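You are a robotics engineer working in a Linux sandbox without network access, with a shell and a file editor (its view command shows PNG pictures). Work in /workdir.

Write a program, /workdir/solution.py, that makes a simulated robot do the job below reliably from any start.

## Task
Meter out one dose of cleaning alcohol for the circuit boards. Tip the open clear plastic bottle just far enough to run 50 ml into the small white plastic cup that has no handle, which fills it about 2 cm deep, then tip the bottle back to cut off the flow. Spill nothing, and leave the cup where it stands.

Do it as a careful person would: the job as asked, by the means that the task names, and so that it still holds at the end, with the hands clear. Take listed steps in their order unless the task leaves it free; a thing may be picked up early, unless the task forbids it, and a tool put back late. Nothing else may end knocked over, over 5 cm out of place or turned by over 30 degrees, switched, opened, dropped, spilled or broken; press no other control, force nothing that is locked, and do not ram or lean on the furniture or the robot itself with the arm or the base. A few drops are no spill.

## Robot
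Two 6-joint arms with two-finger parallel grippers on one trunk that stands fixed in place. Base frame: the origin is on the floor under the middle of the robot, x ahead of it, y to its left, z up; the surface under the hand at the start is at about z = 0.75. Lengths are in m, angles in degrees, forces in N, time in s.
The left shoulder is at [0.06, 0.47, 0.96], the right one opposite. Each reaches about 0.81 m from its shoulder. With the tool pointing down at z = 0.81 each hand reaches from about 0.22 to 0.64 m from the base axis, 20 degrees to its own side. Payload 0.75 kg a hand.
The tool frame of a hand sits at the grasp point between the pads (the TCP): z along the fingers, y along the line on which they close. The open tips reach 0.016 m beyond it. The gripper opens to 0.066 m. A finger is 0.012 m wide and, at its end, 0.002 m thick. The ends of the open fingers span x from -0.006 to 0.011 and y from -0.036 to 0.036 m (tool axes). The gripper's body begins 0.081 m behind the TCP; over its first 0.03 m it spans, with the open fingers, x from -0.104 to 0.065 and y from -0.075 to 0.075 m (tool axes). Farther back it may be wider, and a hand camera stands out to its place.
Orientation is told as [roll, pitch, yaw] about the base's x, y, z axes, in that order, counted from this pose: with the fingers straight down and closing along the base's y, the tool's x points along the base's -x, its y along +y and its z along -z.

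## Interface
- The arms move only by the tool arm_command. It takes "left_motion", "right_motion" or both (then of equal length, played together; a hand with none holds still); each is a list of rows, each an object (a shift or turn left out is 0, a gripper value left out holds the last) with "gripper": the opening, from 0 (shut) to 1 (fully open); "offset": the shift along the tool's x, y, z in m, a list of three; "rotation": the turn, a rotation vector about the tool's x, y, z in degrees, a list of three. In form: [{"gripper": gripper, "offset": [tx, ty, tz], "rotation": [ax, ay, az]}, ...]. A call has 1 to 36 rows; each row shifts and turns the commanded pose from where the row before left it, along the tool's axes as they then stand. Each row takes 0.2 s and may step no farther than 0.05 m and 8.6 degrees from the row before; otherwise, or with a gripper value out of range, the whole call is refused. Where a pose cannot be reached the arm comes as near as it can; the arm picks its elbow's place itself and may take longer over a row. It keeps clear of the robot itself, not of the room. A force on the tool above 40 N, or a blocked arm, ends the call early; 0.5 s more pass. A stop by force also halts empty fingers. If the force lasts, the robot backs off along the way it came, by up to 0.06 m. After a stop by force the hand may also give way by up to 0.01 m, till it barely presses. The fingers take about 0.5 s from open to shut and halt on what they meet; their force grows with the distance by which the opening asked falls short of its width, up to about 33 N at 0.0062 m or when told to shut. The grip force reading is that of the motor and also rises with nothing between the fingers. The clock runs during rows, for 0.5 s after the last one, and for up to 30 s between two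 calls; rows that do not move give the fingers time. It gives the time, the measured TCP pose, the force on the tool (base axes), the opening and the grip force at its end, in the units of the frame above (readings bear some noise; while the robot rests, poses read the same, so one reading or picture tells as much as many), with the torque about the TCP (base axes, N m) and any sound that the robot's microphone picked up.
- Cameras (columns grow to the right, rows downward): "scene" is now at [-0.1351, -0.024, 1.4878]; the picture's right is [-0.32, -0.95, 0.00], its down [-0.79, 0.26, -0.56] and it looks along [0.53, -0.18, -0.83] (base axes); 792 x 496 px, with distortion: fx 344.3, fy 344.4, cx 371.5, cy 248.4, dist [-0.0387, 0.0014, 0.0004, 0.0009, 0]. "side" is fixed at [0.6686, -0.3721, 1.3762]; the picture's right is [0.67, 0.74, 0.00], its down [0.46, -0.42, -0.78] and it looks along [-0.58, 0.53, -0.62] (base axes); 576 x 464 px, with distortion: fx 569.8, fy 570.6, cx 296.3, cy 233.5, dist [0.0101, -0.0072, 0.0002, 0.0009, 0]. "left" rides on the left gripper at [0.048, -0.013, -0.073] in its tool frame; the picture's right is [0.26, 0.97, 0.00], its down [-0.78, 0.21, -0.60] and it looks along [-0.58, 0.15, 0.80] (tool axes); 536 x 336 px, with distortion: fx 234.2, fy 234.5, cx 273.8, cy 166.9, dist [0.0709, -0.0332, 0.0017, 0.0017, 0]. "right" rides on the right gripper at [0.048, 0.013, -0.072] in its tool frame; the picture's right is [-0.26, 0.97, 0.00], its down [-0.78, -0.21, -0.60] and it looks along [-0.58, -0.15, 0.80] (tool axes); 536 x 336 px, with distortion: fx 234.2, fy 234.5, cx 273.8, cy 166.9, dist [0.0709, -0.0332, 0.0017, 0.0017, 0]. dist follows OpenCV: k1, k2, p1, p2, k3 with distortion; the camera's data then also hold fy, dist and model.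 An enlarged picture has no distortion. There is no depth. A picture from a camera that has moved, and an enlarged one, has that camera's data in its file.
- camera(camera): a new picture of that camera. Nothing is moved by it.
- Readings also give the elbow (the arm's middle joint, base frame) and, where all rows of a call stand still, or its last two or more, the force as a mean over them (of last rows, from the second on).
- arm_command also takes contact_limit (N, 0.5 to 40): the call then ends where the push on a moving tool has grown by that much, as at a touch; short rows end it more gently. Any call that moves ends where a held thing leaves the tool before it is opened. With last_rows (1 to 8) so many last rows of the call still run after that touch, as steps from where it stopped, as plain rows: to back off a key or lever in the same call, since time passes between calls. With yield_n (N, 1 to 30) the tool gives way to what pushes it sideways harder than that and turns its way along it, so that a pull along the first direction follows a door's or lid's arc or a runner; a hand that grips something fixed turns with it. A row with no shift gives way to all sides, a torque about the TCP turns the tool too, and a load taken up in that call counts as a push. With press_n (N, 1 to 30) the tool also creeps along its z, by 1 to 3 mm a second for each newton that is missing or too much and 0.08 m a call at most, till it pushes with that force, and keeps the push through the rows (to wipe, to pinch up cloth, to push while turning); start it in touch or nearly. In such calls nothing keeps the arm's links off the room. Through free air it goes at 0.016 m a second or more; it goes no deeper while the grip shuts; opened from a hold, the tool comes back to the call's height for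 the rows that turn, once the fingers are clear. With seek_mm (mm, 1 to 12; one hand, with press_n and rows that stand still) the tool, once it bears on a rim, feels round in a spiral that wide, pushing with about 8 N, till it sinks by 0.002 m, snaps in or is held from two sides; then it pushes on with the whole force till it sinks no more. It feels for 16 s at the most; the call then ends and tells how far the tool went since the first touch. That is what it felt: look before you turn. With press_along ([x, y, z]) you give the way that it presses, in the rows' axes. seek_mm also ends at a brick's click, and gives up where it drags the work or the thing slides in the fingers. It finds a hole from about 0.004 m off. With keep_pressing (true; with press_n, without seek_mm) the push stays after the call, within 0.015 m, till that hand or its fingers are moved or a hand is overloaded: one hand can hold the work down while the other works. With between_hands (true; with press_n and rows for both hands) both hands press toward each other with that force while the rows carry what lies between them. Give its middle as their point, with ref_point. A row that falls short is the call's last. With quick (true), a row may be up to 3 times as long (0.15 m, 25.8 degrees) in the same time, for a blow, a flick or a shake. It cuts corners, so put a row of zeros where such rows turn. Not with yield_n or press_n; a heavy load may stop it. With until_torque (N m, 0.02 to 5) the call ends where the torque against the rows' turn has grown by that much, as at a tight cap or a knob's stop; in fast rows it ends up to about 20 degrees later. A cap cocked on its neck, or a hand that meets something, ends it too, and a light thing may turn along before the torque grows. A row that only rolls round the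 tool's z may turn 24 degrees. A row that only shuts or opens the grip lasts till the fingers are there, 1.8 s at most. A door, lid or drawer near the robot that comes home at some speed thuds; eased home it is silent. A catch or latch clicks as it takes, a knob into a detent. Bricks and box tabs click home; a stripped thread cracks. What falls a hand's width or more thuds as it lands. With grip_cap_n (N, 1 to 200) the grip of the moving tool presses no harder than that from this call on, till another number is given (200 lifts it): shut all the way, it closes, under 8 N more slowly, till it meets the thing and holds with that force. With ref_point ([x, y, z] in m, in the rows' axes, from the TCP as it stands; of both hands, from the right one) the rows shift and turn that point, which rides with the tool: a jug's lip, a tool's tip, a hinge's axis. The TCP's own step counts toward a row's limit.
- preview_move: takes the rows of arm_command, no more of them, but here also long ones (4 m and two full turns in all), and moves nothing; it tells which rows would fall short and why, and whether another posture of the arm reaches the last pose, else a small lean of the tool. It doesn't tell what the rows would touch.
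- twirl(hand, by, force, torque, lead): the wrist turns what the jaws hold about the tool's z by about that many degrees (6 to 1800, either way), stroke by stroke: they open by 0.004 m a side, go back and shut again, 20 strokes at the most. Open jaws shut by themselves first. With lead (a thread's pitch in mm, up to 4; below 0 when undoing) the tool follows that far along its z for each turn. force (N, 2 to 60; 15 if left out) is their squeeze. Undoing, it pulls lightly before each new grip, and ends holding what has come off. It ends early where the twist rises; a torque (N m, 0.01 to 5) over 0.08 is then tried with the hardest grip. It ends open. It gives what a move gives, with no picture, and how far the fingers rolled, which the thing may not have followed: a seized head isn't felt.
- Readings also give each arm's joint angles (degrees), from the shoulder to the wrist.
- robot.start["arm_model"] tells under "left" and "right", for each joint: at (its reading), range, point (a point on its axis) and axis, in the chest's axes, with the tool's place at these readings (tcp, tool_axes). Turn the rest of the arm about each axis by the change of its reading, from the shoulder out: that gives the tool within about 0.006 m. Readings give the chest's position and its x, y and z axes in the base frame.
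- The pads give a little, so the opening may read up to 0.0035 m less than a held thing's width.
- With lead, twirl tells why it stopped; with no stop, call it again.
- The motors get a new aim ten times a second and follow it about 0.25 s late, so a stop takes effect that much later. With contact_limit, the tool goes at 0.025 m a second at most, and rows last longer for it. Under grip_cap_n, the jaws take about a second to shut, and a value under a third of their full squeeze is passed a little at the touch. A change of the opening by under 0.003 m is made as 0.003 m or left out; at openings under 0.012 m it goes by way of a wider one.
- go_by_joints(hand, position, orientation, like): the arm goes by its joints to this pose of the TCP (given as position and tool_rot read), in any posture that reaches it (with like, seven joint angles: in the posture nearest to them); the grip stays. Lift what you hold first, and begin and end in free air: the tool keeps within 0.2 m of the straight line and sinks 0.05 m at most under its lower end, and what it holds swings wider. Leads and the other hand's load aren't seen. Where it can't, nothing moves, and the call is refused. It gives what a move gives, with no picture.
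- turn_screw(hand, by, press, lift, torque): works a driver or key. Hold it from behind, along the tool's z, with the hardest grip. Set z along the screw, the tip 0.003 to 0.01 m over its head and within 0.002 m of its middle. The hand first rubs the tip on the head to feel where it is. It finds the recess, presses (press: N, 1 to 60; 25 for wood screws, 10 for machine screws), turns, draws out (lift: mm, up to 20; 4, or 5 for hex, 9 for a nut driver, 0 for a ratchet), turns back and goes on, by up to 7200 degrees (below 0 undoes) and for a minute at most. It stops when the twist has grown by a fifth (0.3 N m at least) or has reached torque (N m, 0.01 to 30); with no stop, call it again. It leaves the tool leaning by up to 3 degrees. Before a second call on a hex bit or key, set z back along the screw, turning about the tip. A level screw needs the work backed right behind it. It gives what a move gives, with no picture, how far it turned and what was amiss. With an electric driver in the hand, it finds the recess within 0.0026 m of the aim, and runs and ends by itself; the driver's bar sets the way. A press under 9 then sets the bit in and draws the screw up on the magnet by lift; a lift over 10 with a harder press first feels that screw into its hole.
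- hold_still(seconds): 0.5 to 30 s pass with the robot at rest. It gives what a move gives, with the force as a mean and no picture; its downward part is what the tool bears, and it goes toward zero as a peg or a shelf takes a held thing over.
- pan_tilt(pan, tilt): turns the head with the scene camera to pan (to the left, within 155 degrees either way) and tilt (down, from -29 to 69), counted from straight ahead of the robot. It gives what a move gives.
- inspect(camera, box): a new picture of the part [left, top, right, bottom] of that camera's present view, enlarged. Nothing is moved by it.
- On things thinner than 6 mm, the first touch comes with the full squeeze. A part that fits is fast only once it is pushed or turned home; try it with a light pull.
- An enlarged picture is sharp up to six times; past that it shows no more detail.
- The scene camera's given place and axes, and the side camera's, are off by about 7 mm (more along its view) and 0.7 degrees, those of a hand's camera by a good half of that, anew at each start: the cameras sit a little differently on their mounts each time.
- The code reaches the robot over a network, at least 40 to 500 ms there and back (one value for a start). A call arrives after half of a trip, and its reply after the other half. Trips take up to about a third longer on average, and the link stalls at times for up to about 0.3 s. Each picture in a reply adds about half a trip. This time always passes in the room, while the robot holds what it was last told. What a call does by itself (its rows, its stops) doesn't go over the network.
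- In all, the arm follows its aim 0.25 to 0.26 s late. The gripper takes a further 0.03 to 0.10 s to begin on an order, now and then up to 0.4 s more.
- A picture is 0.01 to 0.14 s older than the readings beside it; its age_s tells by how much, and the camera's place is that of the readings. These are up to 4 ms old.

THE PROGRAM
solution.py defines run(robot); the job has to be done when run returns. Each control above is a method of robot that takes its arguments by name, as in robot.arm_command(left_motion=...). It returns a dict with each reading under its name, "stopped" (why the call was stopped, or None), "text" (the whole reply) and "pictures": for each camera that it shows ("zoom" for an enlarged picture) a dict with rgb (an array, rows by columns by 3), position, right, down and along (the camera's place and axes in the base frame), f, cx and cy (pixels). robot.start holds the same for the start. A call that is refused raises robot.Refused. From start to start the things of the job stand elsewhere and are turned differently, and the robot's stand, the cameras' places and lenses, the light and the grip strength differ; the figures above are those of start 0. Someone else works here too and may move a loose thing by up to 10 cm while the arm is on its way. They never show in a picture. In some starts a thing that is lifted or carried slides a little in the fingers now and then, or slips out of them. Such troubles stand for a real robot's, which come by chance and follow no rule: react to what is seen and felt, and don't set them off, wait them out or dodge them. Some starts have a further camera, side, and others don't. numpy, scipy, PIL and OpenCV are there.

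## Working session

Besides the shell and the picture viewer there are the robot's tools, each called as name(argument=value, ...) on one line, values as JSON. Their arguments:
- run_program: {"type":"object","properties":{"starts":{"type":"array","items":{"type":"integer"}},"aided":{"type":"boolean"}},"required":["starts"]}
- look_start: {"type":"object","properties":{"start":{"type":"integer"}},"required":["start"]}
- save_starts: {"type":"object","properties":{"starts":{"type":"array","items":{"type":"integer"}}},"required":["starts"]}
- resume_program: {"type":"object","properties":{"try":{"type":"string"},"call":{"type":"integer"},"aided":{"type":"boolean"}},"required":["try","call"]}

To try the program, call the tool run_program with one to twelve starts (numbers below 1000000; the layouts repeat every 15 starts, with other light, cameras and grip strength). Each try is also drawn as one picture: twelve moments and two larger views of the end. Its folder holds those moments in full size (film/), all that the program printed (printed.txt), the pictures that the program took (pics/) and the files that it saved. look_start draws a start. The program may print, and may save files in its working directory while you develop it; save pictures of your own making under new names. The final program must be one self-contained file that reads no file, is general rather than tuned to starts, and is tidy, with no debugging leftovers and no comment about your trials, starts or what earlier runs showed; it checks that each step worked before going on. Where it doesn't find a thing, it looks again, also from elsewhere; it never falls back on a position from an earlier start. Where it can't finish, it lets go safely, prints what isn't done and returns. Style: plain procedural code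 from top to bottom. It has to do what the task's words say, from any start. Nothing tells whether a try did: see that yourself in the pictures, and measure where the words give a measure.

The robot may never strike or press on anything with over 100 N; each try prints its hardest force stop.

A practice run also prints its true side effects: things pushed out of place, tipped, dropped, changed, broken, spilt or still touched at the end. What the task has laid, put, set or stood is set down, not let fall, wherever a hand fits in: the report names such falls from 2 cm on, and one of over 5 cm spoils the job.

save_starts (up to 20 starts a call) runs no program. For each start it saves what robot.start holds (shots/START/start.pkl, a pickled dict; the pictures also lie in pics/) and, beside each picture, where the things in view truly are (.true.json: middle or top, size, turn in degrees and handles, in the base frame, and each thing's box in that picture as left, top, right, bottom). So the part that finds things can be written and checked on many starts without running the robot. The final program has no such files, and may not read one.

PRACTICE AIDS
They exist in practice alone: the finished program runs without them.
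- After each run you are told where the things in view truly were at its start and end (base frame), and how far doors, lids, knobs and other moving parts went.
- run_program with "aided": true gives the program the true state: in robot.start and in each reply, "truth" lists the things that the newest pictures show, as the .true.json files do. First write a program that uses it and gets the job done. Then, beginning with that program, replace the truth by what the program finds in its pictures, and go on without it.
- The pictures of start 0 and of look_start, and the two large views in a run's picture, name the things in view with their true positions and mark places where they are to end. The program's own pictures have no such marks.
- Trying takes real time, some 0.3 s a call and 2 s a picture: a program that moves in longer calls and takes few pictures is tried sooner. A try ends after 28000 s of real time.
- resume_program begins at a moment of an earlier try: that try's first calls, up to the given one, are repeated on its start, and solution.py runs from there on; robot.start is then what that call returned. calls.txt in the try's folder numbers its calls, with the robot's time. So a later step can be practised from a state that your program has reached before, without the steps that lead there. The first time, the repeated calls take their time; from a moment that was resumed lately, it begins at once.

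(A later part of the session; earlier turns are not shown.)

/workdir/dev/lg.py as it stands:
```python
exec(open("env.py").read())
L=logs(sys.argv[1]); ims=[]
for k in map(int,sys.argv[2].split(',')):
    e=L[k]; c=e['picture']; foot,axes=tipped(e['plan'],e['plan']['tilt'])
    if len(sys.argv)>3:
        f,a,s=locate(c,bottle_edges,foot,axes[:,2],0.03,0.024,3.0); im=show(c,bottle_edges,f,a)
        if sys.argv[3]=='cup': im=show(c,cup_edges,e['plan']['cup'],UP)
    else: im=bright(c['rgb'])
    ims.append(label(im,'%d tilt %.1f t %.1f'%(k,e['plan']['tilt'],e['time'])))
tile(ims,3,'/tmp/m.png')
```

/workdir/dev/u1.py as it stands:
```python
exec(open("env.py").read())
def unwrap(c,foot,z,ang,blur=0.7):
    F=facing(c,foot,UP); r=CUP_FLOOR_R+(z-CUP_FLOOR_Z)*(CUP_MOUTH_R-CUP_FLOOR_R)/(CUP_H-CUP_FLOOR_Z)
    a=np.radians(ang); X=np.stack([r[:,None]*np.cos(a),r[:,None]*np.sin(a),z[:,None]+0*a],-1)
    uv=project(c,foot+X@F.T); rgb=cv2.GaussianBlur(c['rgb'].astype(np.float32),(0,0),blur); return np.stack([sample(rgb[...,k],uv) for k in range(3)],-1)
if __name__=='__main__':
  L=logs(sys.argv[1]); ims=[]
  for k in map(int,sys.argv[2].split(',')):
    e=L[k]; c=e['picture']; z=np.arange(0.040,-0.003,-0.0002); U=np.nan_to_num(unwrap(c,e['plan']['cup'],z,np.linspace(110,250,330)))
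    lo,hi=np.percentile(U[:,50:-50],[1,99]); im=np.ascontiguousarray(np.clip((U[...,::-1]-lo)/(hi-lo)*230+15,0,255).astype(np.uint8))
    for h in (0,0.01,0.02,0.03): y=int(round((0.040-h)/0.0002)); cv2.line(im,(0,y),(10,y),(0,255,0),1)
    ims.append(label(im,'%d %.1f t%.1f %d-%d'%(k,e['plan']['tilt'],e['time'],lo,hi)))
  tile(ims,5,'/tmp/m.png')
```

run_program(starts=[1,2,5,7,10,13], aided=true)

```text
start 1: the program ran to its end; ended at 149 s after 120 calls; force stops 0; side effects: none; picture: runs/015_start1/film.png
truly, at the start (base frame, m): alcohol bottle middle [0.298, -0.096, 0.819], turned 33.0 degrees; weighing cup middle [0.377, 0.072, 0.778], turned -98.0 degrees; lid middle [0.4, -0.2, 0.758], turned -90.0 degrees; test button middle [0.577, 0.061, 0.769], slid to -0.0 (shut 0.0, open 0.003); cell charger middle [0.575, -0.035, 0.764], turned -95.0 degrees; rechargeable cell middle [0.567, 0.173, 0.761], turned -106.0 degrees; cell tester middle [0.582, 0.082, 0.764], turned -81.0 degrees; steel dish middle [0.582, -0.17, 0.766], turned -90.0 degrees; rechargeable cell middle [0.574, 0.197, 0.761], turned -100.0 degrees
truly, at the end (base frame, m): alcohol bottle middle [0.301, -0.099, 0.819], turned 40.0 degrees; weighing cup middle [0.377, 0.072, 0.778], turned -98.0 degrees; lid middle [0.4, -0.2, 0.758], turned -90.0 degrees; pliers middle [0.55, 0.375, 0.758], turned -76.0 degrees; circuit board middle [0.555, -0.295, 0.762], turned -86.0 degrees; wide clear box lid middle [0.375, 0.731, 0.928], turned -89.0 degrees; keypad double zero key middle [0.544, 0.502, 0.77], slid to -0.0 (shut 0.0, open 0.003); keypad dot key middle [0.544, 0.521, 0.77], slid to -0.0 (shut 0.0, open 0.003); keypad ok key middle [0.563, 0.503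, 0.77], slid to -0.0 (shut 0.0, open 0.003); keypad three key middle [0.563, 0.522, 0.77], slid to -0.0 (shut 0.0, open 0.003); keypad zero key middle [0.544, 0.55, 0.77], slid to -0.0 (shut 0.0, open 0.003); rechargeable cell middle [0.575, 0.226, 0.761], turned -104.0 degrees; rechargeable cell middle [0.587, 0.249, 0.761], turned -97.0 degrees; keypad equals key middle [0.582, 0.503, 0.77], slid to -0.0 (shut 0.0, open 0.003); brass wool pot middle [0.545, -0.56, 0.768], turned -90.0 degrees; keypad six key middle [0.582, 0.522, 0.77], slid to -0.0 (shut 0.0, open 0.003)
truly, parts that move: test button slides from 0 (shut) to 3 (open) mm: -0 at the start, -0 to -0 on the way, -0 at the end; keypad double zero key slides from 0 (shut) to 3 (open) mm: -0 at the start, -0 to -0 on the way, -0 at the end; keypad dot key slides from 0 (shut) to 3 (open) mm: -0 at the start, -0 to -0 on the way, -0 at the end; keypad ok key slides from 0 (shut) to 3 (open) mm: -0 at the start, -0 to -0 on the way, -0 at the end; keypad three key slides from 0 (shut) to 3 (open) mm: -0 at the start, -0 to -0 on the way, -0 at the end; keypad zero key slides from 0 (shut) to 3 (open) mm: -0 at the start, -0 to -0 on the way, -0 at the end; keypad equals key slides from 0 (shut) to 3 (open) mm: -0 at the start, -0 to -0 on the way, -0 at the end; keypad two key slides from 0 (shut) to 3 (open) mm: -0 at the start, -0 to -0 on the way, -0 at the end
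Done: the cup holds about 50 ml, and the bottle stands in its place.

start 2: the program ran to its end; ended at 179 s after 118 calls; force stops 0; side effects: none; picture: runs/015_start2/film.png
truly, at the start (base frame, m): alcohol bottle middle [0.447, -0.116, 0.819], turned 52.0 degrees; weighing cup middle [0.285, 0.119, 0.778], turned 157.0 degrees; lid middle [0.4, -0.2, 0.758], turned -90.0 degrees; rechargeable cell middle [0.567, 0.173, 0.761], turned -106.0 degrees; rechargeable cell middle [0.574, 0.197, 0.761], turned -100.0 degrees; rechargeable cell middle [0.575, 0.226, 0.761], turned -104.0 degrees; steel dish middle [0.582, -0.17, 0.766], turned -90.0 degrees; cell tray middle [0.576, 0.211, 0.755], turned -101.0 degrees; rechargeable cell middle [0.587, 0.249, 0.761], turned -97.0 degrees; cell charger middle [0.575, -0.035, 0.764], turned -95.0 degrees; circuit board middle [0.555, -0.295, 0.762], turned -86.0 degrees; charger switch middle [0.61, -0.072, 0.774], turned to -0.0 degrees (shut 0.0, open 40.0); test button middle [0.577, 0.061, 0.769], slid to -0.0 (shut 0.0, open 0.003); cell tester middle [0.582, 0.082, 0.764], turned -81.0 degrees; pliers middle [0.55, 0.375, 0.758], turned -76.0 degrees; mug middle [0.66, 0.35, 0.797], turned -50.0 degrees
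truly, at the end (base frame, m): alcohol bottle middle [0.447, -0.119, 0.819], turned 46.0 degrees; weighing cup middle [0.285, 0.119, 0.778], turned 157.0 degrees; lid middle [0.4, -0.2, 0.758], turned -90.0 degrees; pliers middle [0.55, 0.375, 0.758], turned -76.0 degrees; wide clear box lid middle [0.375, 0.731, 0.928], turned -89.0 degrees; circuit board middle [0.555, -0.295, 0.762], turned -86.0 degrees; keypad double zero key middle [0.544, 0.502, 0.77], slid to -0.0 (shut 0.0, open 0.003); keypad dot key middle [0.544, 0.521, 0.77], slid to -0.0 (shut 0.0, open 0.003); keypad ok key middle [0.563, 0.503, 0.77], slid to -0.0 (shut 0.0, open 0.003); keypad three key middle [0.563, 0.522, 0.77], slid to -0.0 (shut 0.0, open 0.003); keypad zero key middle [0.544, 0.55, 0.77], slid to -0.0 (shut 0.0, open 0.003); rechargeable cell middle [0.575, 0.226, 0.761], turned -104.0 degrees; rechargeable cell middle [0.587, 0.249, 0.761], turned -97.0 degrees; keypad equals key middle [0.582, 0.503, 0.77], slid to -0.0 (shut 0.0, open 0.003); brass wool pot middle [0.545, -0.56, 0.768], turned -90.0 degrees; keypad six key middle [0.582, 0.522, 0.77], slid to -0.0 (shut 0.0, open 0.003)
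truly, parts that move: charger switch turns from 0 (shut) to 40 (open) degrees: -0 at the start, -0 to -0 on the way, -0 at the end; test button slides from 0 (shut) to 3 (open) mm: -0 at the start, -0 to -0 on the way, -0 at the end; keypad double zero key slides from 0 (shut) to 3 (open) mm: -0 at the start, -0 to -0 on the way, -0 at the end; keypad dot key slides from 0 (shut) to 3 (open) mm: -0 at the start, -0 to -0 on the way, -0 at the end; keypad ok key slides from 0 (shut) to 3 (open) mm: -0 at the start, -0 to -0 on the way, -0 at the end; keypad three key slides from 0 (shut) to 3 (open) mm: -0 at the start, -0 to -0 on the way, -0 at the end; keypad zero key slides from 0 (shut) to 3 (open) mm: -0 at the start, -0 to -0 on the way, -0 at the end; keypad equals key slides from 0 (shut) to 3 (open) mm: -0 at the start, -0 to -0 on the way, -0 at the end
Done: the cup holds about 52 ml, and the bottle stands in its place.

start 5: the program ran to its end; ended at 398 s after 321 calls; force stops 0; side effects: none; picture: runs/015_start5/film.png
truly, at the start (base frame, m): alcohol bottle middle [0.473, -0.258, 0.819], turned -40.0 degrees; weighing cup middle [0.312, -0.051, 0.778], turned -167.0 degrees; rechargeable cell middle [0.567, 0.073, 0.761], turned -106.0 degrees; test button middle [0.577, -0.039, 0.769], slid to -0.0 (shut 0.0, open 0.003); rechargeable cell middle [0.574, 0.097, 0.761], turned -100.0 degrees; cell tester middle [0.582, -0.018, 0.764], turned -81.0 degrees; rechargeable cell middle [0.575, 0.126, 0.761], turned -104.0 degrees; cell tray middle [0.576, 0.111, 0.755], turned -101.0 degrees; rechargeable cell middle [0.587, 0.149, 0.761], turned -97.0 degrees; cell charger middle [0.575, -0.135, 0.764], turned -95.0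 degrees; lid middle [0.4, -0.3, 0.758], turned -90.0 degrees; circuit board middle [0.555, -0.395, 0.762], turned -86.0 degrees; charger switch middle [0.61, -0.172, 0.774], turned to -0.0 degrees (shut 0.0, open 40.0); pliers middle [0.55, 0.275, 0.758], turned -76.0 degrees; steel dish middle [0.582, -0.27, 0.766], turned -90.0 degrees; solder reel middle [0.635, -0.475, 0.773], turned -90.0 degrees
truly, at the end (base frame, m): alcohol bottle middle [0.495, -0.272, 0.819], turned -40.0 degrees; weighing cup middle [0.312, -0.051, 0.778], turned -167.0 degrees; wide clear box lid middle [0.375, 0.631, 0.928], turned -89.0 degrees; lid middle [0.4, -0.3, 0.758], turned -90.0 degrees; wide clear box middle [0.375, 0.631, 0.85], turned -89.0 degrees; keypad double zero key middle [0.544, 0.402, 0.77], slid to -0.0 (shut 0.0, open 0.003); keypad dot key middle [0.544, 0.421, 0.77], slid to -0.0 (shut 0.0, open 0.003); keypad zero key middle [0.544, 0.45, 0.77], slid to -0.0 (shut 0.0, open 0.003); circuit board middle [0.555, -0.395, 0.762], turned -86.0 degrees; keypad ok key middle [0.563, 0.403, 0.77], slid to -0.0 (shut 0.0, open 0.003); pliers middle [0.55, 0.275, 0.758], turned -76.0 degrees; keypad three key middle [0.563, 0.422, 0.77], slid to -0.0 (shut 0.0, open 0.003); forward arrow key middle [0.543, 0.483, 0.77], slid to -0.0 (shut 0.0, open 0.003); keypad two key middle [0.563, 0.441, 0.77], slid to -0.0 (shut 0.0, open 0.003); keypad one key middle [0.562, 0.46, 0.77], slid to -0.0 (shut 0.0, open 0.003); down arrow key middle [0.543, 0.502, 0.77], slid to -0.0 (shut 0.0, open 0.003)
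truly, parts that move: test button slides from 0 (shut) to 3 (open) mm: -0 at the start, -0 to -0 on the way, -0 at the end; charger switch turns from 0 (shut) to 40 (open) degrees: -0 at the start, -0 to -0 on the way, -0 at the end; keypad double zero key slides from 0 (shut) to 3 (open) mm: -0 at the start, -0 to -0 on the way, -0 at the end; keypad dot key slides from 0 (shut) to 3 (open) mm: -0 at the start, -0 to -0 on the way, -0 at the end; keypad zero key slides from 0 (shut) to 3 (open) mm: -0 at the start, -0 to -0 on the way, -0 at the end; keypad ok key slides from 0 (shut) to 3 (open) mm: -0 at the start, -0 to -0 on the way, -0 at the end; keypad three key slides from 0 (shut) to 3 (open) mm: -0 at the start, -0 to -0 on the way, -0 at the end; keypad two key slides from 0 (shut) to 3 (open) mm: -0 at the start, -0 to -0 on the way, -0 at the end
Starting over: the bottle did not come up with the hand.
Starting over: the bottle sits badly in the hand.
Done: the cup holds about 51 ml, and the bottle stands in its place.

start 7: the program ran to its end; ended at 131 s after 122 calls; force stops 0; side effects: none; picture: runs/015_start7/film.png
truly, at the start (base frame, m): alcohol bottle middle [0.487, -0.14, 0.819], turned 160.0 degrees; weighing cup middle [0.46, 0.114, 0.778], turned 61.0 degrees; lid middle [0.45, -0.25, 0.758], turned -90.0 degrees; second charger bay spring contact middle [0.585, -0.108, 0.772], slid to -0.0 (shut 0.0, open 0.002); rechargeable cell middle [0.617, 0.123, 0.761], turned -106.0 degrees; rechargeable cell middle [0.624, 0.147, 0.761], turned -100.0 degrees; rechargeable cell middle [0.625, 0.176, 0.761], turned -104.0 degrees; cell tray middle [0.626, 0.161, 0.755], turned -101.0 degrees; rechargeable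 cell middle [0.637, 0.199, 0.761], turned -97.0 degrees; test button middle [0.627, 0.011, 0.769], slid to -0.0 (shut 0.0, open 0.003); cell tester middle [0.632, 0.032, 0.764], turned -81.0 degrees; cell charger middle [0.625, -0.085, 0.764], turned -95.0 degrees; pliers middle [0.6, 0.325, 0.758], turned -76.0 degrees; steel dish middle [0.632, -0.22, 0.766], turned -90.0 degrees; charger switch middle [0.66, -0.122, 0.774], turned to -0.0 degrees (shut 0.0, open 40.0)
truly, at the end (base frame, m): alcohol bottle middle [0.488, -0.143, 0.819], turned 160.0 degrees; weighing cup middle [0.46, 0.114, 0.778], turned 61.0 degrees; lid middle [0.45, -0.25, 0.758], turned -90.0 degrees; wide clear box lid middle [0.425, 0.681, 0.928], turned -89.0 degrees; pliers middle [0.6, 0.325, 0.758], turned -76.0 degrees; keypad double zero key middle [0.594, 0.452, 0.77], slid to -0.0 (shut 0.0, open 0.003); wide clear box middle [0.425, 0.681, 0.85], turned -89.0 degrees; keypad dot key middle [0.594, 0.471, 0.77], slid to -0.0 (shut 0.0, open 0.003); circuit board middle [0.605, -0.345, 0.762], turned -86.0 degrees; keypad zero key middle [0.594, 0.5, 0.77], slid to -0.0 (shut 0.0, open 0.003); keypad ok key middle [0.613, 0.453, 0.77], slid to -0.0 (shut 0.0, open 0.003); keypad three key middle [0.613, 0.472, 0.77], slid to -0.0 (shut 0.0, open 0.003); keypad two key middle [0.613, 0.491, 0.77], slid to -0.0 (shut 0.0, open 0.003); forward arrow key middle [0.593, 0.533, 0.77], slid to -0.0 (shut 0.0, open 0.003); keypad equals key middle [0.632, 0.453, 0.77], slid to -0.0 (shut 0.0, open 0.003)
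truly, parts that move: second charger bay spring contact slides from 0 (shut) to 2 (open) mm: -0 at the start, -0 to -0 on the way, -0 at the end; test button slides from 0 (shut) to 3 (open) mm: -0 at the start, -0 to -0 on the way, -0 at the end; charger switch turns from 0 (shut) to 40 (open) degrees: -0 at the start, -0 to -0 on the way, -0 at the end; keypad double zero key slides from 0 (shut) to 3 (open) mm: -0 at the start, -0 to -0 on the way, -0 at the end; keypad dot key slides from 0 (shut) to 3 (open) mm: -0 at the start, -0 to -0 on the way, -0 at the end; keypad zero key slides from 0 (shut) to 3 (open) mm: -0 at the start, -0 to -0 on the way, -0 at the end; keypad ok key slides from 0 (shut) to 3 (open) mm: -0 at the start, -0 to -0 on the way, -0 at the end; keypad three key slides from 0 (shut) to 3 (open) mm: -0 at the start, -0 to -0 on the way, -0 at the end
Done: the cup holds about 49 ml, and the bottle stands in its place.

start 10: the program ran to its end; ended at 208 s after 186 calls; force stops 0; side effects: none; picture: runs/015_start10/film.png
truly, at the start (base frame, m): alcohol bottle middle [0.47, -0.149, 0.819], turned -143.0 degrees; weighing cup middle [0.487, 0.184, 0.778], turned -46.0 degrees; lid middle [0.45, -0.25, 0.758], turned -90.0 degrees; first charger bay spring contact middle [0.59, -0.056, 0.772], slid to -0.0 (shut 0.0, open 0.002)
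truly, at the end (base frame, m): alcohol bottle middle [0.476, -0.148, 0.819], turned -145.0 degrees; weighing cup middle [0.487, 0.184, 0.778], turned -46.0 degrees; lid middle [0.45, -0.25, 0.758], turned -90.0 degrees; wide clear box lid middle [0.425, 0.681, 0.928], turned -89.0 degrees; pliers middle [0.6, 0.325, 0.758], turned -76.0 degrees; keypad double zero key middle [0.594, 0.452, 0.77], slid to -0.0 (shut 0.0, open 0.003); circuit board middle [0.605, -0.345, 0.762], turned -86.0 degrees; wide clear box middle [0.424, 0.681, 0.85], turned -89.0 degrees; keypad dot key middle [0.594, 0.471, 0.77], slid to -0.0 (shut 0.0, open 0.003); keypad zero key middle [0.593, 0.5, 0.77], slid to -0.0 (shut 0.0, open 0.003); keypad ok key middle [0.613, 0.453, 0.77], slid to -0.0 (shut 0.0, open 0.003); keypad three key middle [0.613, 0.472, 0.77], slid to -0.0 (shut 0.0, open 0.003); keypad two key middle [0.613, 0.491, 0.77], slid to -0.0 (shut 0.0, open 0.003); forward arrow key middle [0.593, 0.533, 0.77], slid to -0.0 (shut 0.0, open 0.003); keypad equals key middle [0.632, 0.453, 0.77], slid to -0.0 (shut 0.0, open 0.003)
truly, parts that move: first charger bay spring contact slides from 0 (shut) to 2 (open) mm: -0 at the start, -0 to -0 on the way, -0 at the end; keypad double zero key slides from 0 (shut) to 3 (open) mm: -0 at the start, -0 to -0 on the way, -0 at the end; keypad dot key slides from 0 (shut) to 3 (open) mm: -0 at the start, -0 to -0 on the way, -0 at the end; keypad zero key slides from 0 (shut) to 3 (open) mm: -0 at the start, -0 to -0 on the way, -0 at the end; keypad ok key slides from 0 (shut) to 3 (open) mm: -0 at the start, -0 to -0 on the way, -0 at the end; keypad three key slides from 0 (shut) to 3 (open) mm: -0 at the start, -0 to -0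 on the way, -0 at the end; keypad two key slides from 0 (shut) to 3 (open) mm: -0 at the start, -0 to -0 on the way, -0 at the end; forward arrow key slides from 0 (shut) to 3 (open) mm: -0 at the start, -0 to -0 on the way, -0 at the end
Done: the cup holds about 51 ml, and the bottle stands in its place.

start 13: the program ran to its end; ended at 936 s after 746 calls; force stops 0; side effects: none; picture: runs/015_start13/film.png
truly, at the start (base frame, m): alcohol bottle middle [0.477, -0.215, 0.819], turned 158.0 degrees; weighing cup middle [0.307, 0.006, 0.778], turned 90.0 degrees; lid middle [0.4, -0.25, 0.758], turned -90.0 degrees; circuit board middle [0.555, -0.345, 0.762], turned -86.0 degrees; steel dish middle [0.582, -0.22, 0.766], turned -90.0 degrees; test button middle [0.577, 0.011, 0.769], slid to -0.0 (shut 0.0, open 0.003); rechargeable cell middle [0.567, 0.123, 0.761], turned -106.0 degrees; cell tester middle [0.582, 0.032, 0.764], turned -81.0 degrees; rechargeable cell middle [0.574, 0.147, 0.761], turned -100.0 degrees; rechargeable cell middle [0.575, 0.177, 0.761], turned -104.0 degrees; cell charger middle [0.575, -0.085, 0.764], turned -95.0 degrees; charger switch middle [0.61, -0.122, 0.774], turned to -0.0 degrees (shut 0.0, open 40.0); cell tray middle [0.576, 0.162, 0.755], turned -101.0 degrees; rechargeable cell middle [0.587, 0.2, 0.761], turned -97.0 degrees
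truly, at the end (base frame, m): alcohol bottle middle [0.474, -0.222, 0.819], turned 156.0 degrees; weighing cup middle [0.307, 0.006, 0.778], turned 90.0 degrees; lid middle [0.4, -0.25, 0.758], turned -90.0 degrees; wide clear box lid middle [0.375, 0.681, 0.928], turned -89.0 degrees; pliers middle [0.55, 0.325, 0.758], turned -76.0 degrees; keypad double zero key middle [0.544, 0.452, 0.77], slid to -0.0 (shut 0.0, open 0.003); circuit board middle [0.555, -0.345, 0.762], turned -86.0 degrees; keypad dot key middle [0.544, 0.471, 0.77], slid to -0.0 (shut 0.0, open 0.003); keypad ok key middle [0.563, 0.453, 0.77], slid to -0.0 (shut 0.0, open 0.003); keypad zero key middle [0.543, 0.5, 0.77], slid to -0.0 (shut 0.0, open 0.003); keypad three key middle [0.563, 0.472, 0.77], slid to -0.0 (shut 0.0, open 0.003); keypad two key middle [0.563, 0.491, 0.77], slid to -0.0 (shut 0.0, open 0.003); wide clear box middle [0.374, 0.681, 0.85], turned -89.0 degrees; keypad equals key middle [0.582, 0.453, 0.77], slid to -0.0 (shut 0.0, open 0.003); forward arrow key middle [0.543, 0.533, 0.77], slid to -0.0 (shut 0.0, open 0.003); keypad one key middle [0.562, 0.51, 0.77], slid to -0.0 (shut 0.0, open 0.003)
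truly, parts that move: test button slides from 0 (shut) to 3 (open) mm: -0 at the start, -0 to -0 on the way, -0 at the end; charger switch turns from 0 (shut) to 40 (open) degrees: -0 at the start, -0 to -0 on the way, -0 at the end; keypad double zero key slides from 0 (shut) to 3 (open) mm: -0 at the start, -0 to -0 on the way, -0 at the end; keypad dot key slides from 0 (shut) to 3 (open) mm: -0 at the start, -0 to -0 on the way, -0 at the end; keypad ok key slides from 0 (shut) to 3 (open) mm: -0 at the start, -0 to -0 on the way, -0 at the end; keypad zero key slides from 0 (shut) to 3 (open) mm: -0 at the start, -0 to -0 on the way, -0 at the end; keypad three key slides from 0 (shut) to 3 (open) mm: -0 at the start, -0 to -0 on the way, -0 at the end; keypad two key slides from 0 (shut) to 3 (open) mm: -0 at the start, -0 to -0 on the way, -0 at the end
Starting over: the lip could not be lined up over the cup.
Not finished: too many attempts went wrong. The cup holds about 18 of 50 ml.
```

```bash
cd /workdir/runs; cat > ../dev/lv.sh <<'E'
#!/bin/sh
# brief level log
awk '/LEVEL/{printf "%s:%s/%s ", $3,$5,$7; next} /plan|TEXT/{print "\n" substr($0,1,150)}' /workdir/runs/$1/log.txt; echo
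E
for s in 1 2 5 7 10; do echo "== $s"; sh ../dev/lv.sh 015_start$s | sed 's/[0-9]*:[67][0-9].00\/[0-9.]* //g'; done; echo == 13;  sh ../dev/lv.sh 015_start13 | sed 's/[0-9]*:[67][0-9].00\/[0-9.]* //g' | head -12
```

```text
== 1

 11.5 plan {'hand': 'left', 'azimuth': -90, 'toward': -45, 'twist': 30, 'spare': 0.032}
4:58.00/0.00 16:80.00/0.00 17:81.00/0.00 18:82.00/0.00 19:83.00/0.00 20:84.00/0.00 21:85.00/0.00 22:86.00/0.00 23:87.00/0.00 24:88.00/0.00 25:89.00/2.75 26:90.00/5.25 27:91.00/7.75 28:92.00/10.75 29:93.00/12.50 30:93.82/13.50 31:94.54/16.50 32:94.92/18.75 33:95.17/20.25 35:80.17/21.75 
== 2

 11.1 plan {'hand': 'left', 'azimuth': -70, 'toward': -75, 'twist': 30, 'spare': 0.032}
6:58.00/0.00 18:80.00/0.00 19:81.00/0.00 20:82.00/0.00 21:83.00/0.00 22:84.00/0.00 23:85.00/0.00 24:86.00/0.00 25:87.00/2.50 26:88.00/5.50 27:89.00/8.75 28:90.00/12.00 29:90.88/14.75 30:91.46/16.50 31:91.84/19.00 32:92.09/20.00 34:77.09/22.50 
== 5

 12.2 plan {'hand': 'right', 'azimuth': 60, 'toward': 60, 'twist': -30, 'spare': 0.032}

 59.9 plan {'hand': 'right', 'azimuth': 60, 'toward': 60, 'twist': -30, 'spare': 0.042}
4:58.00/0.00 16:80.00/1.75 17:81.00/2.75 18:82.00/3.25 19:83.00/1.75 20:84.00/2.50 21:85.00/2.50 22:86.00/2.00 23:87.00/3.00 24:88.00/1.50 25:89.00/2.50 26:90.00/1.50 27:91.00/6.00 28:92.00/8.75 29:93.00/10.75 30:94.00/12.75 31:94.80/15.75 32:95.26/17.50 33:95.53/19.00 34:95.78/20.25 36:80.78/19.25 
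191.0 plan {'hand': 'right', 'azimuth': 60, 'toward': 60, 'twist': -30, 'spare': 0.042}

256.7 plan {'hand': 'right', 'azimuth': 60, 'toward': 150, 'twist': 30, 'spare': 0.052000000000000005}
43:58.00/0.00 55:80.00/0.00 56:81.00/0.00 57:82.00/0.00 58:83.00/0.00 59:84.00/0.00 60:85.00/0.00 61:86.00/0.00 62:87.00/0.00 63:88.00/0.00 64:89.00/0.00 65:90.00/0.00 66:91.00/0.00 67:92.00/0.00 68:93.00/0.00 69:94.00/0.00 70:95.00/0.00 71:96.00/0.00 72:97.00/20.75 74:82.00/22.25 
== 7

 10.0 plan {'hand': 'left', 'azimuth': -70, 'toward': -30, 'twist': 45, 'spare': 0.032}
5:58.00/0.00 17:80.00/2.25 18:81.00/1.50 19:82.00/1.75 20:83.00/0.00 21:84.00/1.75 22:85.00/3.25 23:86.00/2.25 24:87.00/0.00 25:88.00/0.00 26:89.00/2.50 27:90.00/2.75 28:91.00/5.75 29:92.00/10.25 30:93.00/12.50 31:93.82/14.75 32:94.40/17.00 33:94.73/19.00 34:94.98/19.75 36:79.98/21.50 
== 10

 10.0 plan {'hand': 'right', 'azimuth': 110, 'target': array([ 360., -150.,  750.]), 'spare': 0.016}

 52.3 plan {'hand': 'left', 'azimuth': -80, 'toward': -15, 'twist': 45, 'spare': 0.032}
5:58.00/0.00 17:80.00/1.75 18:81.00/1.75 19:82.00/1.75 20:83.00/3.25 21:84.00/2.00 22:85.00/2.75 23:86.00/2.75 24:87.00/2.50 25:88.00/3.25 26:89.00/2.75 27:90.00/3.00 28:91.00/11.25 29:91.96/13.25 30:92.70/16.25 31:93.11/17.75 32:93.36/18.75 33:93.61/20.25 35:78.61/22.25 
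162.5 plan {'hand': 'right', 'azimuth': 110, 'target': array([ 490.7, -153.2,  750. ]), 'spare': 0.016}

== 13

 10.3 plan {'hand': 'right', 'azimuth': 60, 'toward': 150, 'twist': 30, 'spare': 0.032}
6:58.00/2.75 18:80.00/1.50 19:81.00/1.75 20:82.00/1.75 21:83.00/1.75 22:84.00/10.50 23:85.00/1.50 24:86.00/1.75 
124.4 plan {'hand': 'right', 'azimuth': 60, 'toward': 135, 'twist': 30, 'spare': 0.032}
35:58.00/1.25 44:55.00/1.50 
224.3 plan {'hand': 'right', 'azimuth': 60, 'toward': 135, 'twist': 30, 'spare': 0.032}
52:58.00/0.00 60:72.61/1.25 61:74.61/7.50 62:76.61/20.25 64:61.61/1.25 
329.0 plan {'hand': 'right', 'azimuth': 60, 'toward': 135, 'twist': 30, 'spare': 0.032}
72:58.00/2.00 84:80.00/12.25 85:80.85/21.75 87:65.85/1.75 
438.4 plan {'hand': 'right', 'azimuth': 60, 'toward': 135, 'twist': 30, 'spare': 0.032}
94:58.00/1.75 106:80.00/14.50 107:80.61/14.75 108:81.18/11.75 109:82.09/10.00 110:83.09/21.50 112:68.09/12.25 
550.2 plan {'hand': 'right', 'azimuth': 60, 'toward': 135, 'twist': 30, 'spare': 0.032}
```

```bash
cd /workdir/dev; python3 lg.py 015_start13 6,22,24,35,44,62,85,110,112; cp /tmp/m.png /tmp/m0.png; python3 u1.py 015_start13 5,6,18,21,22,24,25,26,44,61,62,64,84,85,87; cp /tmp/m.png /tmp/m1.png; sed -n '/plan/,$p' ../runs/015_start13/log.txt | grep -v "bottle tool\|on_table" | head -62 | cut -c1-190 | grep -v "LEVEL.*z [0-3]\.[0-9]* ml" | awk 'NR<12 || NR>18'
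```

```text
 10.3 plan {'hand': 'right', 'azimuth': 60, 'toward': 150, 'twist': 30, 'spare': 0.032}
 35.1 grip z 58.8 [-0.1 -0.3  0.3] [-0.3 -0.3  0.7] 0.82 gap 0.0535 19.8 ([0.48, -0.216, 0.819], 0)
 38.2 grip z 58.8 [-0.1 -0.2  0.2] [-0.4 -0.2  0.8] 0.80 gap 0.0535 19.7 ([0.478, -0.219, 0.91], 2)
 47.8 watch turn [ 2.  -1.3  0. ] off [-1.1 -3.4 12.8] 0.86
 47.8 grip z 58.7 [-0.2 -0.2  0.4] [-0.4 -0.4  0.9] 0.73 gap 0.0535 20.4 ([0.377, -0.041, 0.907], 7)
 52.7 lip 0 tilt 40.0 (array([-13.3,  -9.3,  25.9]), array([ 2. , -4.7, -1.7])) 0.61 fix [0. 0. 0.] [0. 0. 0.] 46 ('ERR', array([1.6, 0.6, 1.4]), '44.8')
 55.1 lip 1 tilt 40.0 (array([-3.2, -8.5,  7.9]), array([ 2.9, -2.6, -2.4])) 0.63 fix [13.   1.1 20.7] [ 0.5  4.1 -1.4] 42 ('ERR', array([-0.8,  1.7, -2.7]), '42.7')
 57.1 grip z 58.8 [-0.2 -0.2  0.3] [-0.3 -0.5  0.7] 0.82 gap 0.0535 20.4 ([0.385, -0.035, 0.888], 40)
 59.4 lip 2 tilt 58.0 (array([ 4.6,  3.7, -6.3]), array([ 0.7, -0.1, -1.1])) 0.67 fix [18.6  5.8 27. ] [-0.4  7.  -3.3] 58 ('ERR', array([-0.1,  1.4, -1.4]), '58.2')
 61.0 lip 3 tilt 58.0 (array([-0.3,  0.7,  2. ]), array([ 0.1, -0.2, -0.2])) 0.73 fix [13.9  5.  22. ] [-0.8  7.4 -4.1] 58 ('ERR', array([-0.4,  0.6, -1.5]), '58.2')
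 62.4 grip z 58.8 [-0.1 -0.3  0.3] [-0.4 -0.5  0.9] 0.78 gap 0.0535 19.5 ([0.376, -0.032, 0.85], 58)
 72.6 grip z 58.8 [-0.1 -0.2  0.2] [-0.4 -0.4  0.8] 0.77 gap 0.0535 19.8 ([0.381, -0.029, 0.844], 70)
 74.6 lip 13 tilt 72.0 (array([  0.2,   2.8, -10.6]), array([ 0.5,  0.5, -1.5])) 0.63 fix [12.4  3.6 14.7] [-0.8  7.6 -4.3] 72 ('ERR', array([-0.7,  1.3, -0.7]), '71.5')
 74.6 grip z 58.8 [-0.1 -0.2  0.3] [-0.3 -0.3  0.7] 0.75 gap 0.0535 20.1 ([0.38, -0.03, 0.839], 72)
 76.5 lip 14 tilt 74.0 (array([-0.6,  2.8, -8.8]), array([ 0.5,  0.7, -1.7])) 0.66 fix [12.   3.  11.8] [-0.8  7.6 -4.3] 74 ('ERR', array([-0.2,  1.1, -0.8]), '73.3')
 78.0 lip 15 tilt 76.0 (array([-0.2,  1.9, -5. ]), array([ 0.5,  0.8, -2.1])) 0.59 fix [11.7  2.1  9. ] [-0.8  7.6 -4.3] 76 ('ERR', array([-0.3,  0.6, -1.7]), '75.2')
 79.5 LEVEL 16 tilt 78.00 z 10.00 ml 17.6
 79.5 lip 16 tilt 78.0 (array([ 1.1,  0.9, -1.1]), array([ 0.5,  0.9, -2.1])) 0.60 fix [11.2  1.1  6.2] [-0.8  7.6 -4.3] 78 ('ERR', array([-0.4,  1.4, -1.8]), '77.1')
 80.8 LEVEL 17 tilt 79.00 z 9.00 ml 15.0
 80.8 lip 17 tilt 79.0 (array([ 0.1,  1. , -0.1]), array([ 0.5,  0.6, -2.7])) 0.61 fix [11.2  1.1  6.2] [-0.8  7.6 -4.3] 79 ('ERR', array([ 0. ,  1.5, -1.2]), '78.4')
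 82.1 lip 18 tilt 80.0 (array([-0.4,  0.6,  1.1]), array([ 0.4,  0.5, -2.4])) 0.60 fix [11.2  1.1  6.2] [-0.8  7.6 -4.3] 80 ('ERR', array([-0.3,  1.7, -2. ]), '79.6')
 83.5 lip 19 tilt 81.0 (array([0. , 1.2, 1.2]), array([ 0.4,  0.5, -2.2])) 0.55 fix [11.2  1.1  6.2] [-0.8  7.6 -4.3] 81 ('ERR', array([ 0.6,  1. , -0.9]), '80.5')
 84.8 lip 20 tilt 82.0 (array([ 0.2, -0.7,  2.9]), array([ 0.4,  0.2, -2.7])) 0.61 fix [11.2  1.1  6.2] [-0.8  7.6 -4.3] 82 ('ERR', array([ 0.1,  0.9, -1.1]), '81.8')
 86.2 lip 21 tilt 83.0 (array([-0.2, -1.5,  3.6]), array([ 0.3,  0.9, -2.3])) 0.53 fix [11.2  1.1  6.2] [-0.8  7.6 -4.3] 82 ('ERR', array([-0.3,  1.8, -1.4]), '82.1')
 87.5 LEVEL 22 tilt 84.00 z 10.50 ml 18.8
 87.5 lip 22 tilt 84.0 (array([ 1. , -0.7,  3.3]), array([ 0.3,  0.6, -3. ])) 0.59 fix [11.2  1.1  6.2] [-0.8  7.6 -4.3] 83 ('ERR', array([ 0.3,  1.1, -1.5]), '83.4')
 88.8 lip 23 tilt 85.0 (array([ 0.4, -0.9,  3.9]), array([ 0.3,  0.3, -3. ])) 0.58 fix [11.2  1.1  6.2] [-0.8  7.6 -4.3] 85 ('ERR', array([ 0.1,  0.8, -1.5]), '84.7')
 94.2 LEVEL 26 tilt 71.00 z 6.00 ml 7.6
108.2 grip z 58.8 [-0.1 -0.2  0.2] [-0.3 -0.2  0.7] 0.79 gap 0.0535 20.3 ([0.481, -0.216, 0.907], 1)
115.5 put [-1.4 -1.5 -0.8] [-0.  -0.   4.7]
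124.4 found [ 469.  -214.8  750. ] [304.5   7.6 750. ]
124.4 plan {'hand': 'right', 'azimuth': 60, 'toward': 135, 'twist': 30, 'spare': 0.032}
148.8 grip z 59.0 [-0.5 -0.1  1.1] [ 0.  -0.1 -0. ] 0.82 gap 0.054 19.9 ([0.479, -0.217, 0.819], 0)
152.0 grip z 59.1 [-0.5 -0.   1.1] [ 0.1  0.  -0.1] 0.84 gap 0.054 19.8 ([0.479, -0.219, 0.91], 2)
161.4 watch turn [ 2.1 -1.5  0. ] off [-0.8 -3.6 13.3] 0.90
161.4 grip z 59.0 [-0.5 -0.1  1. ] [-0.1 -0.2  0.1] 0.78 gap 0.054 19.9 ([0.36, -0.059, 0.91], 7)
166.4 lip 27 tilt 40.0 None 0.42 fix [0. 0. 0.] [0. 0. 0.] 46 None
166.4 lip 28 tilt 40.0 (array([-15.6,  -8.5,  18.6]), array([ 2.3, -1.3, -1.9])) 0.53 fix [0. 0. 0.] [0. 0. 0.] 46 ('ERR', array([ 4.9, -0.7,  0.4]), '41.4')
169.7 lip 29 tilt 40.0 (array([-3.1, -8.7, 13.7]), array([ 2. , -5.4, -1.7])) 0.65 fix [13.6 -4.  14.9] [-0.5  2.  -1.5] 45 ('ERR', array([0.7, 0.1, 0.1]), '45.4')
```

View /tmp/m0.png

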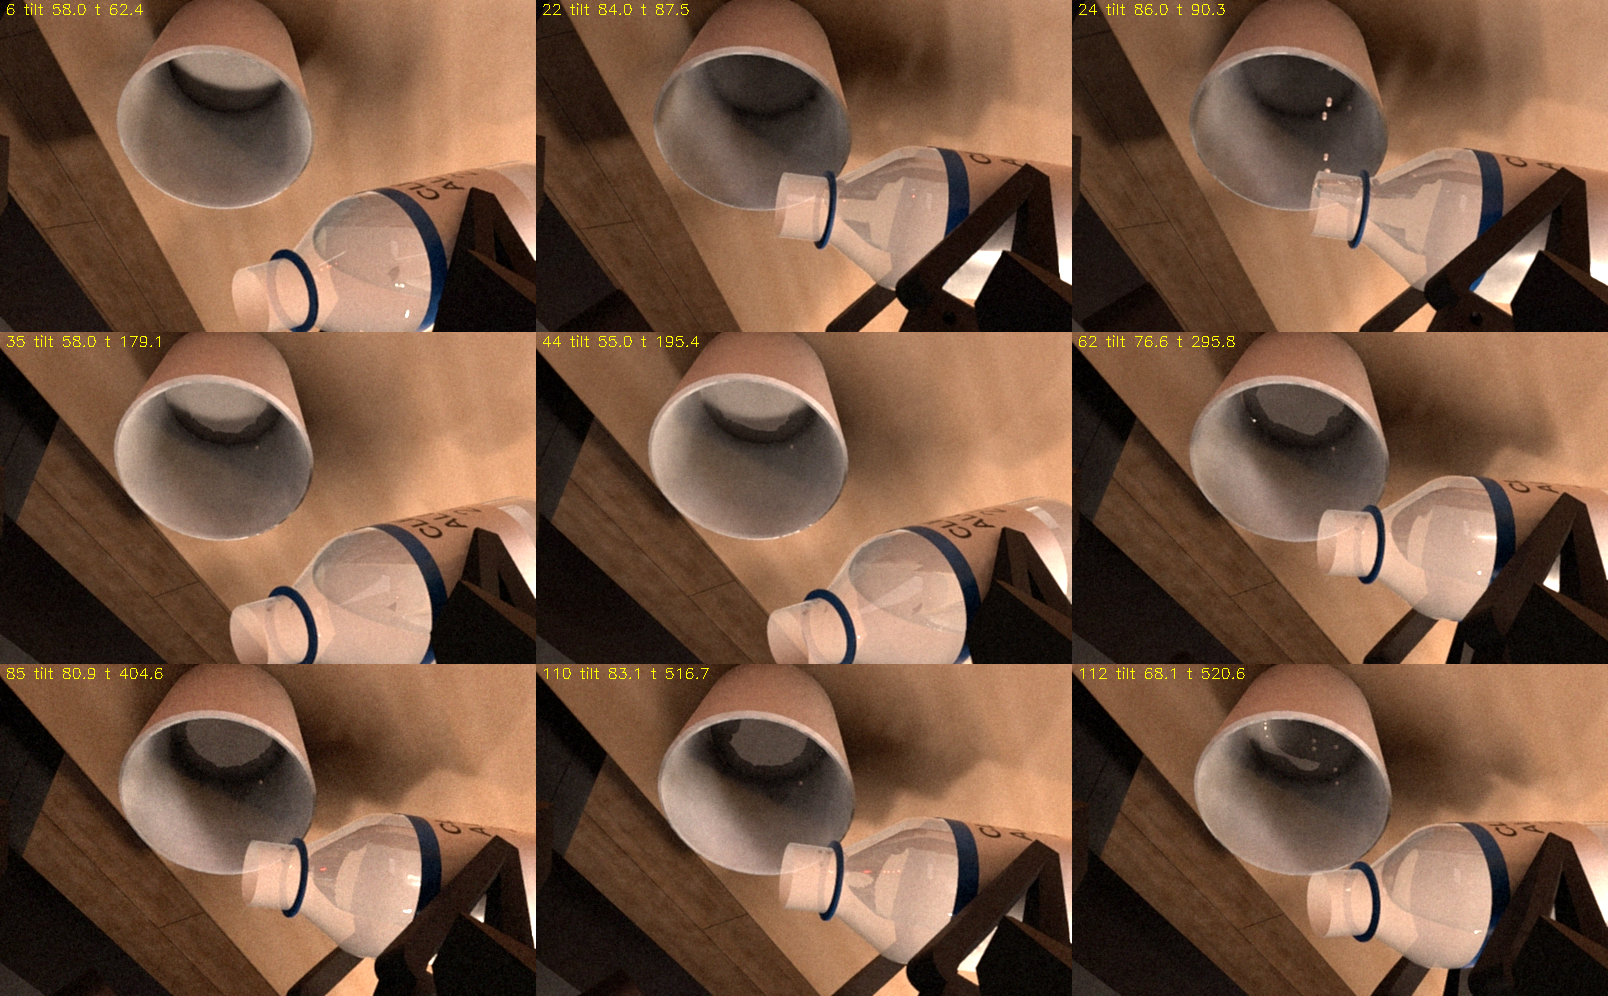

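View /tmp/m1.png

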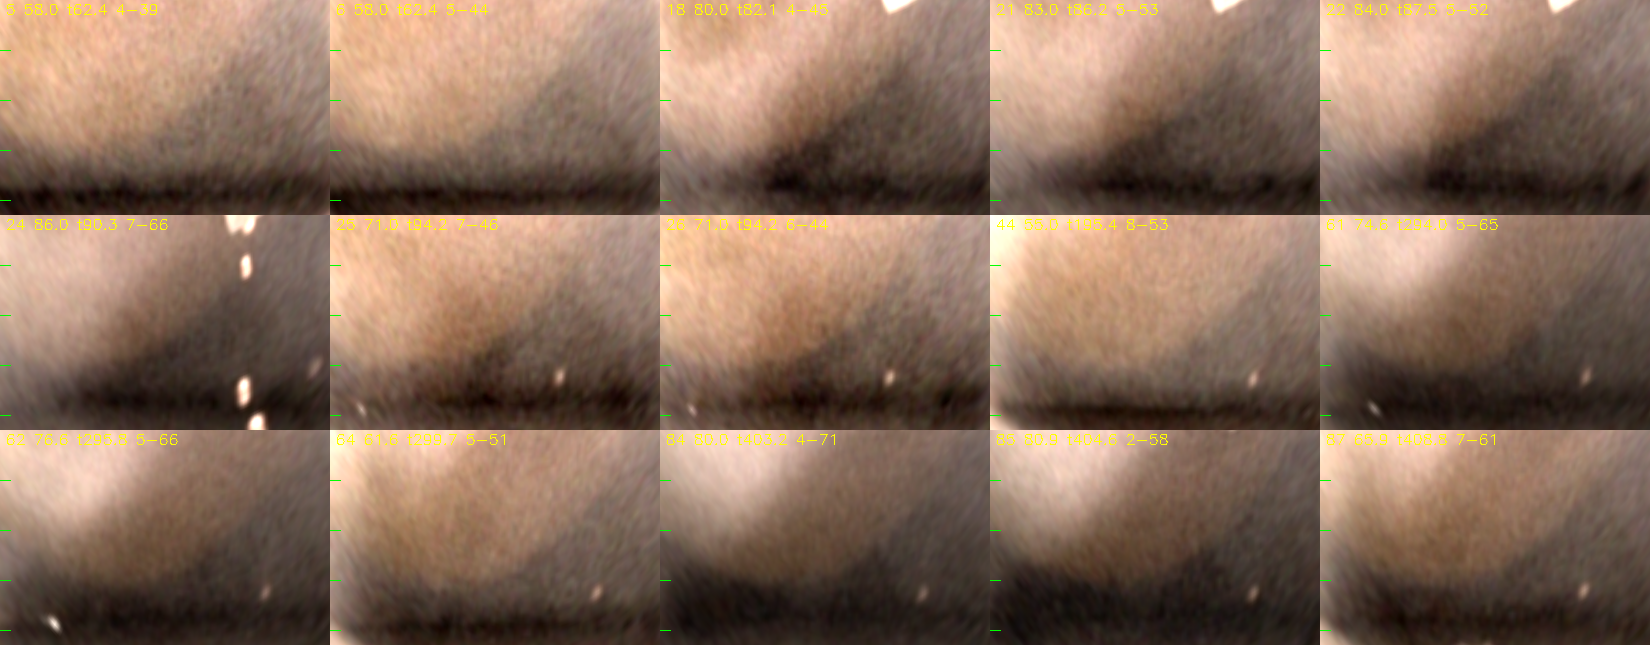

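```bash
cd /workdir/dev; python3 u1.py 015_start5 4,26,28,30,31,32,33,34,35,36,42,43,70,71,72,73,74; cp /tmp/m.png /tmp/m1.png; grep "grip z\|put\|watch\|found" ../runs/015_start5/log.txt | cut -c1-150
```

```text
 12.2 found [ 477.2 -257.5  750. ] [313.5 -49.4 750. ]
 37.7 grip z 58.1 [-0.6 -0.8  1.4] [ 0.  -0.4 -0. ] 0.81 gap 0.0533 31.2 ([0.474, -0.258, 0.819], 0)
 40.8 grip z 88.5 [-2.9 -0.8  5.9] [-0.2 -1.1  0.4] 0.34 gap 0.0533 31.3 ([0.476, -0.256, 0.881], 1)
 43.8 grip z 88.4 [-2.8 -0.8  5.7] [-0.2 -1.4  0.3] 0.80 gap 0.0533 30.7 ([0.475, -0.261, 0.903], 1)
 51.1 put [-0.5 -1.4 -0.8] [ 2.2 -0.1  5. ]
 59.9 found [ 480.6 -260.1  750. ] [313.5 -49.4 750. ]
 84.6 grip z 57.1 [-1.3 -0.7  2.8] [-0.1 -0.3  0.3] 0.76 gap 0.0533 31.3 ([0.479, -0.261, 0.819], 0)
 87.7 grip z 57.1 [-1.3 -0.8  2.7] [-0.1 -0.3  0.2] 0.77 gap 0.0533 30.7 ([0.477, -0.264, 0.91], 2)
 97.3 watch turn [ 0.2 -1.5  0. ] off [-3.8  5.3 -5.4] 0.90
 97.3 grip z 57.0 [-1.3 -0.8  2.8] [-0.  -0.4  0. ] 0.68 gap 0.0533 30.9 ([0.243, -0.13, 0.901], 4)
104.2 grip z 57.1 [-1.3 -0.6  2.8] [-0.1 -0.1  0.3] 0.73 gap 0.0533 31.1 ([0.261, -0.125, 0.873], 41)
108.1 grip z 57.1 [-1.4 -0.7  2.9] [-0.1 -0.5  0.3] 0.71 gap 0.0533 31.2 ([0.269, -0.116, 0.85], 58)
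173.4 grip z 61.7 [-3.9 -0.7  7.7] [ 0.1 -1.6 -0.2] 0.24 gap 0.0531 29.8 ([0.483, -0.257, 0.917], 1)
182.1 put [ 1.6 -1.4 -5.5] [ 1.9 -0.2  5.9]
191.0 found [ 487.1 -260.3  750. ] [313.4 -49.4 750. ]
217.3 grip z 58.7 [-0.1 -0.8  0.3] [-0.1 -0.1  0.2] 0.78 gap 0.0531 31.0 ([0.485, -0.262, 0.819], 0)
220.4 grip z 81.8 [ 5.4 -0.9 -6.7] [  0.  -13.7  -0.1] 0.30 gap 0.0522 31.1 ([0.485, -0.271, 0.888], 12)
231.3 watch turn [ 0.2 -1.6  0. ] off [-3.8  5.2 -5.3] 0.85
231.3 grip z 81.7 [ 5.5 -0.9 -6.8] [  0. -14.  -0.] 0.75 gap 0.0522 31.2 ([0.251, -0.132, 0.899], 5)
241.1 grip z 81.9 [ 6.6 -0.8 -8.2] [  0.1 -14.   -0.2] 0.82 gap 0.051 27.5 ([0.49, -0.274, 0.921], 3)
248.2 put [ 1.1 -0.7 -3.8] [ 0.9 -2.3  5.1]
256.7 found [ 499.  -268.2  750. ] [313.5 -49.4 750. ]
282.1 grip z 57.5 [-0.5 -0.8  1.1] [ 0.2 -0.4 -0.5] 0.76 gap 0.0531 30.9 ([0.496, -0.27, 0.819], 0)
285.2 grip z 57.4 [-0.6 -0.8  1.1] [ 0.3 -0.4 -0.6] 0.73 gap 0.0531 31.2 ([0.497, -0.273, 0.91], 2)
295.6 watch turn [-0.5 -2.   0. ] off [-3.7  1.5 -1.9] 0.84
295.6 grip z 57.3 [-0.6 -0.8  1.2] [ 0.2 -0.8 -0.3] 0.74 gap 0.0531 30.8 ([0.38, -0.098, 0.9], 6)
305.1 grip z 57.5 [-0.5 -0.8  1.1] [ 0.2 -0.7 -0.4] 0.72 gap 0.0531 30.9 ([0.388, -0.1, 0.874], 40)
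310.5 grip z 57.5 [-0.5 -0.8  1.1] [ 0.2 -0.5 -0.5] 0.76 gap 0.0531 30.7 ([0.379, -0.094, 0.852], 58)
320.1 grip z 57.5 [-0.5 -0.8  1.1] [ 0.2 -0.5 -0.5] 0.74 gap 0.0531 31.3 ([0.384, -0.088, 0.847], 68)
322.2 grip z 57.5 [-0.5 -0.8  1.1] [ 0.2 -0.5 -0.5] 0.75 gap 0.0531 31.0 ([0.384, -0.089, 0.842], 70)
345.4 grip z 57.5 [-0.5 -0.8  1.1] [ 0.2 -0.4 -0.5] 0.79 gap 0.0531 31.1 ([0.382, -0.089, 0.834], 88)
347.2 grip z 57.5 [-0.6 -0.8  1.1] [ 0.3 -0.4 -0.5] 0.81 gap 0.0531 31.1 ([0.382, -0.089, 0.835], 89)
377.5 grip z 63.3 [-1.6 -0.9  2.9] [ 0.  -3.9 -0.1] 0.26 gap 0.0531 30.8 ([0.498, -0.271, 0.903], 2)
385.6 put [-1.9 -0.7 -1.3] [-0.8 -1.8  3.2]
394.3 found [ 499.7 -270.8  750. ] [313.5 -49.4 750. ]
```

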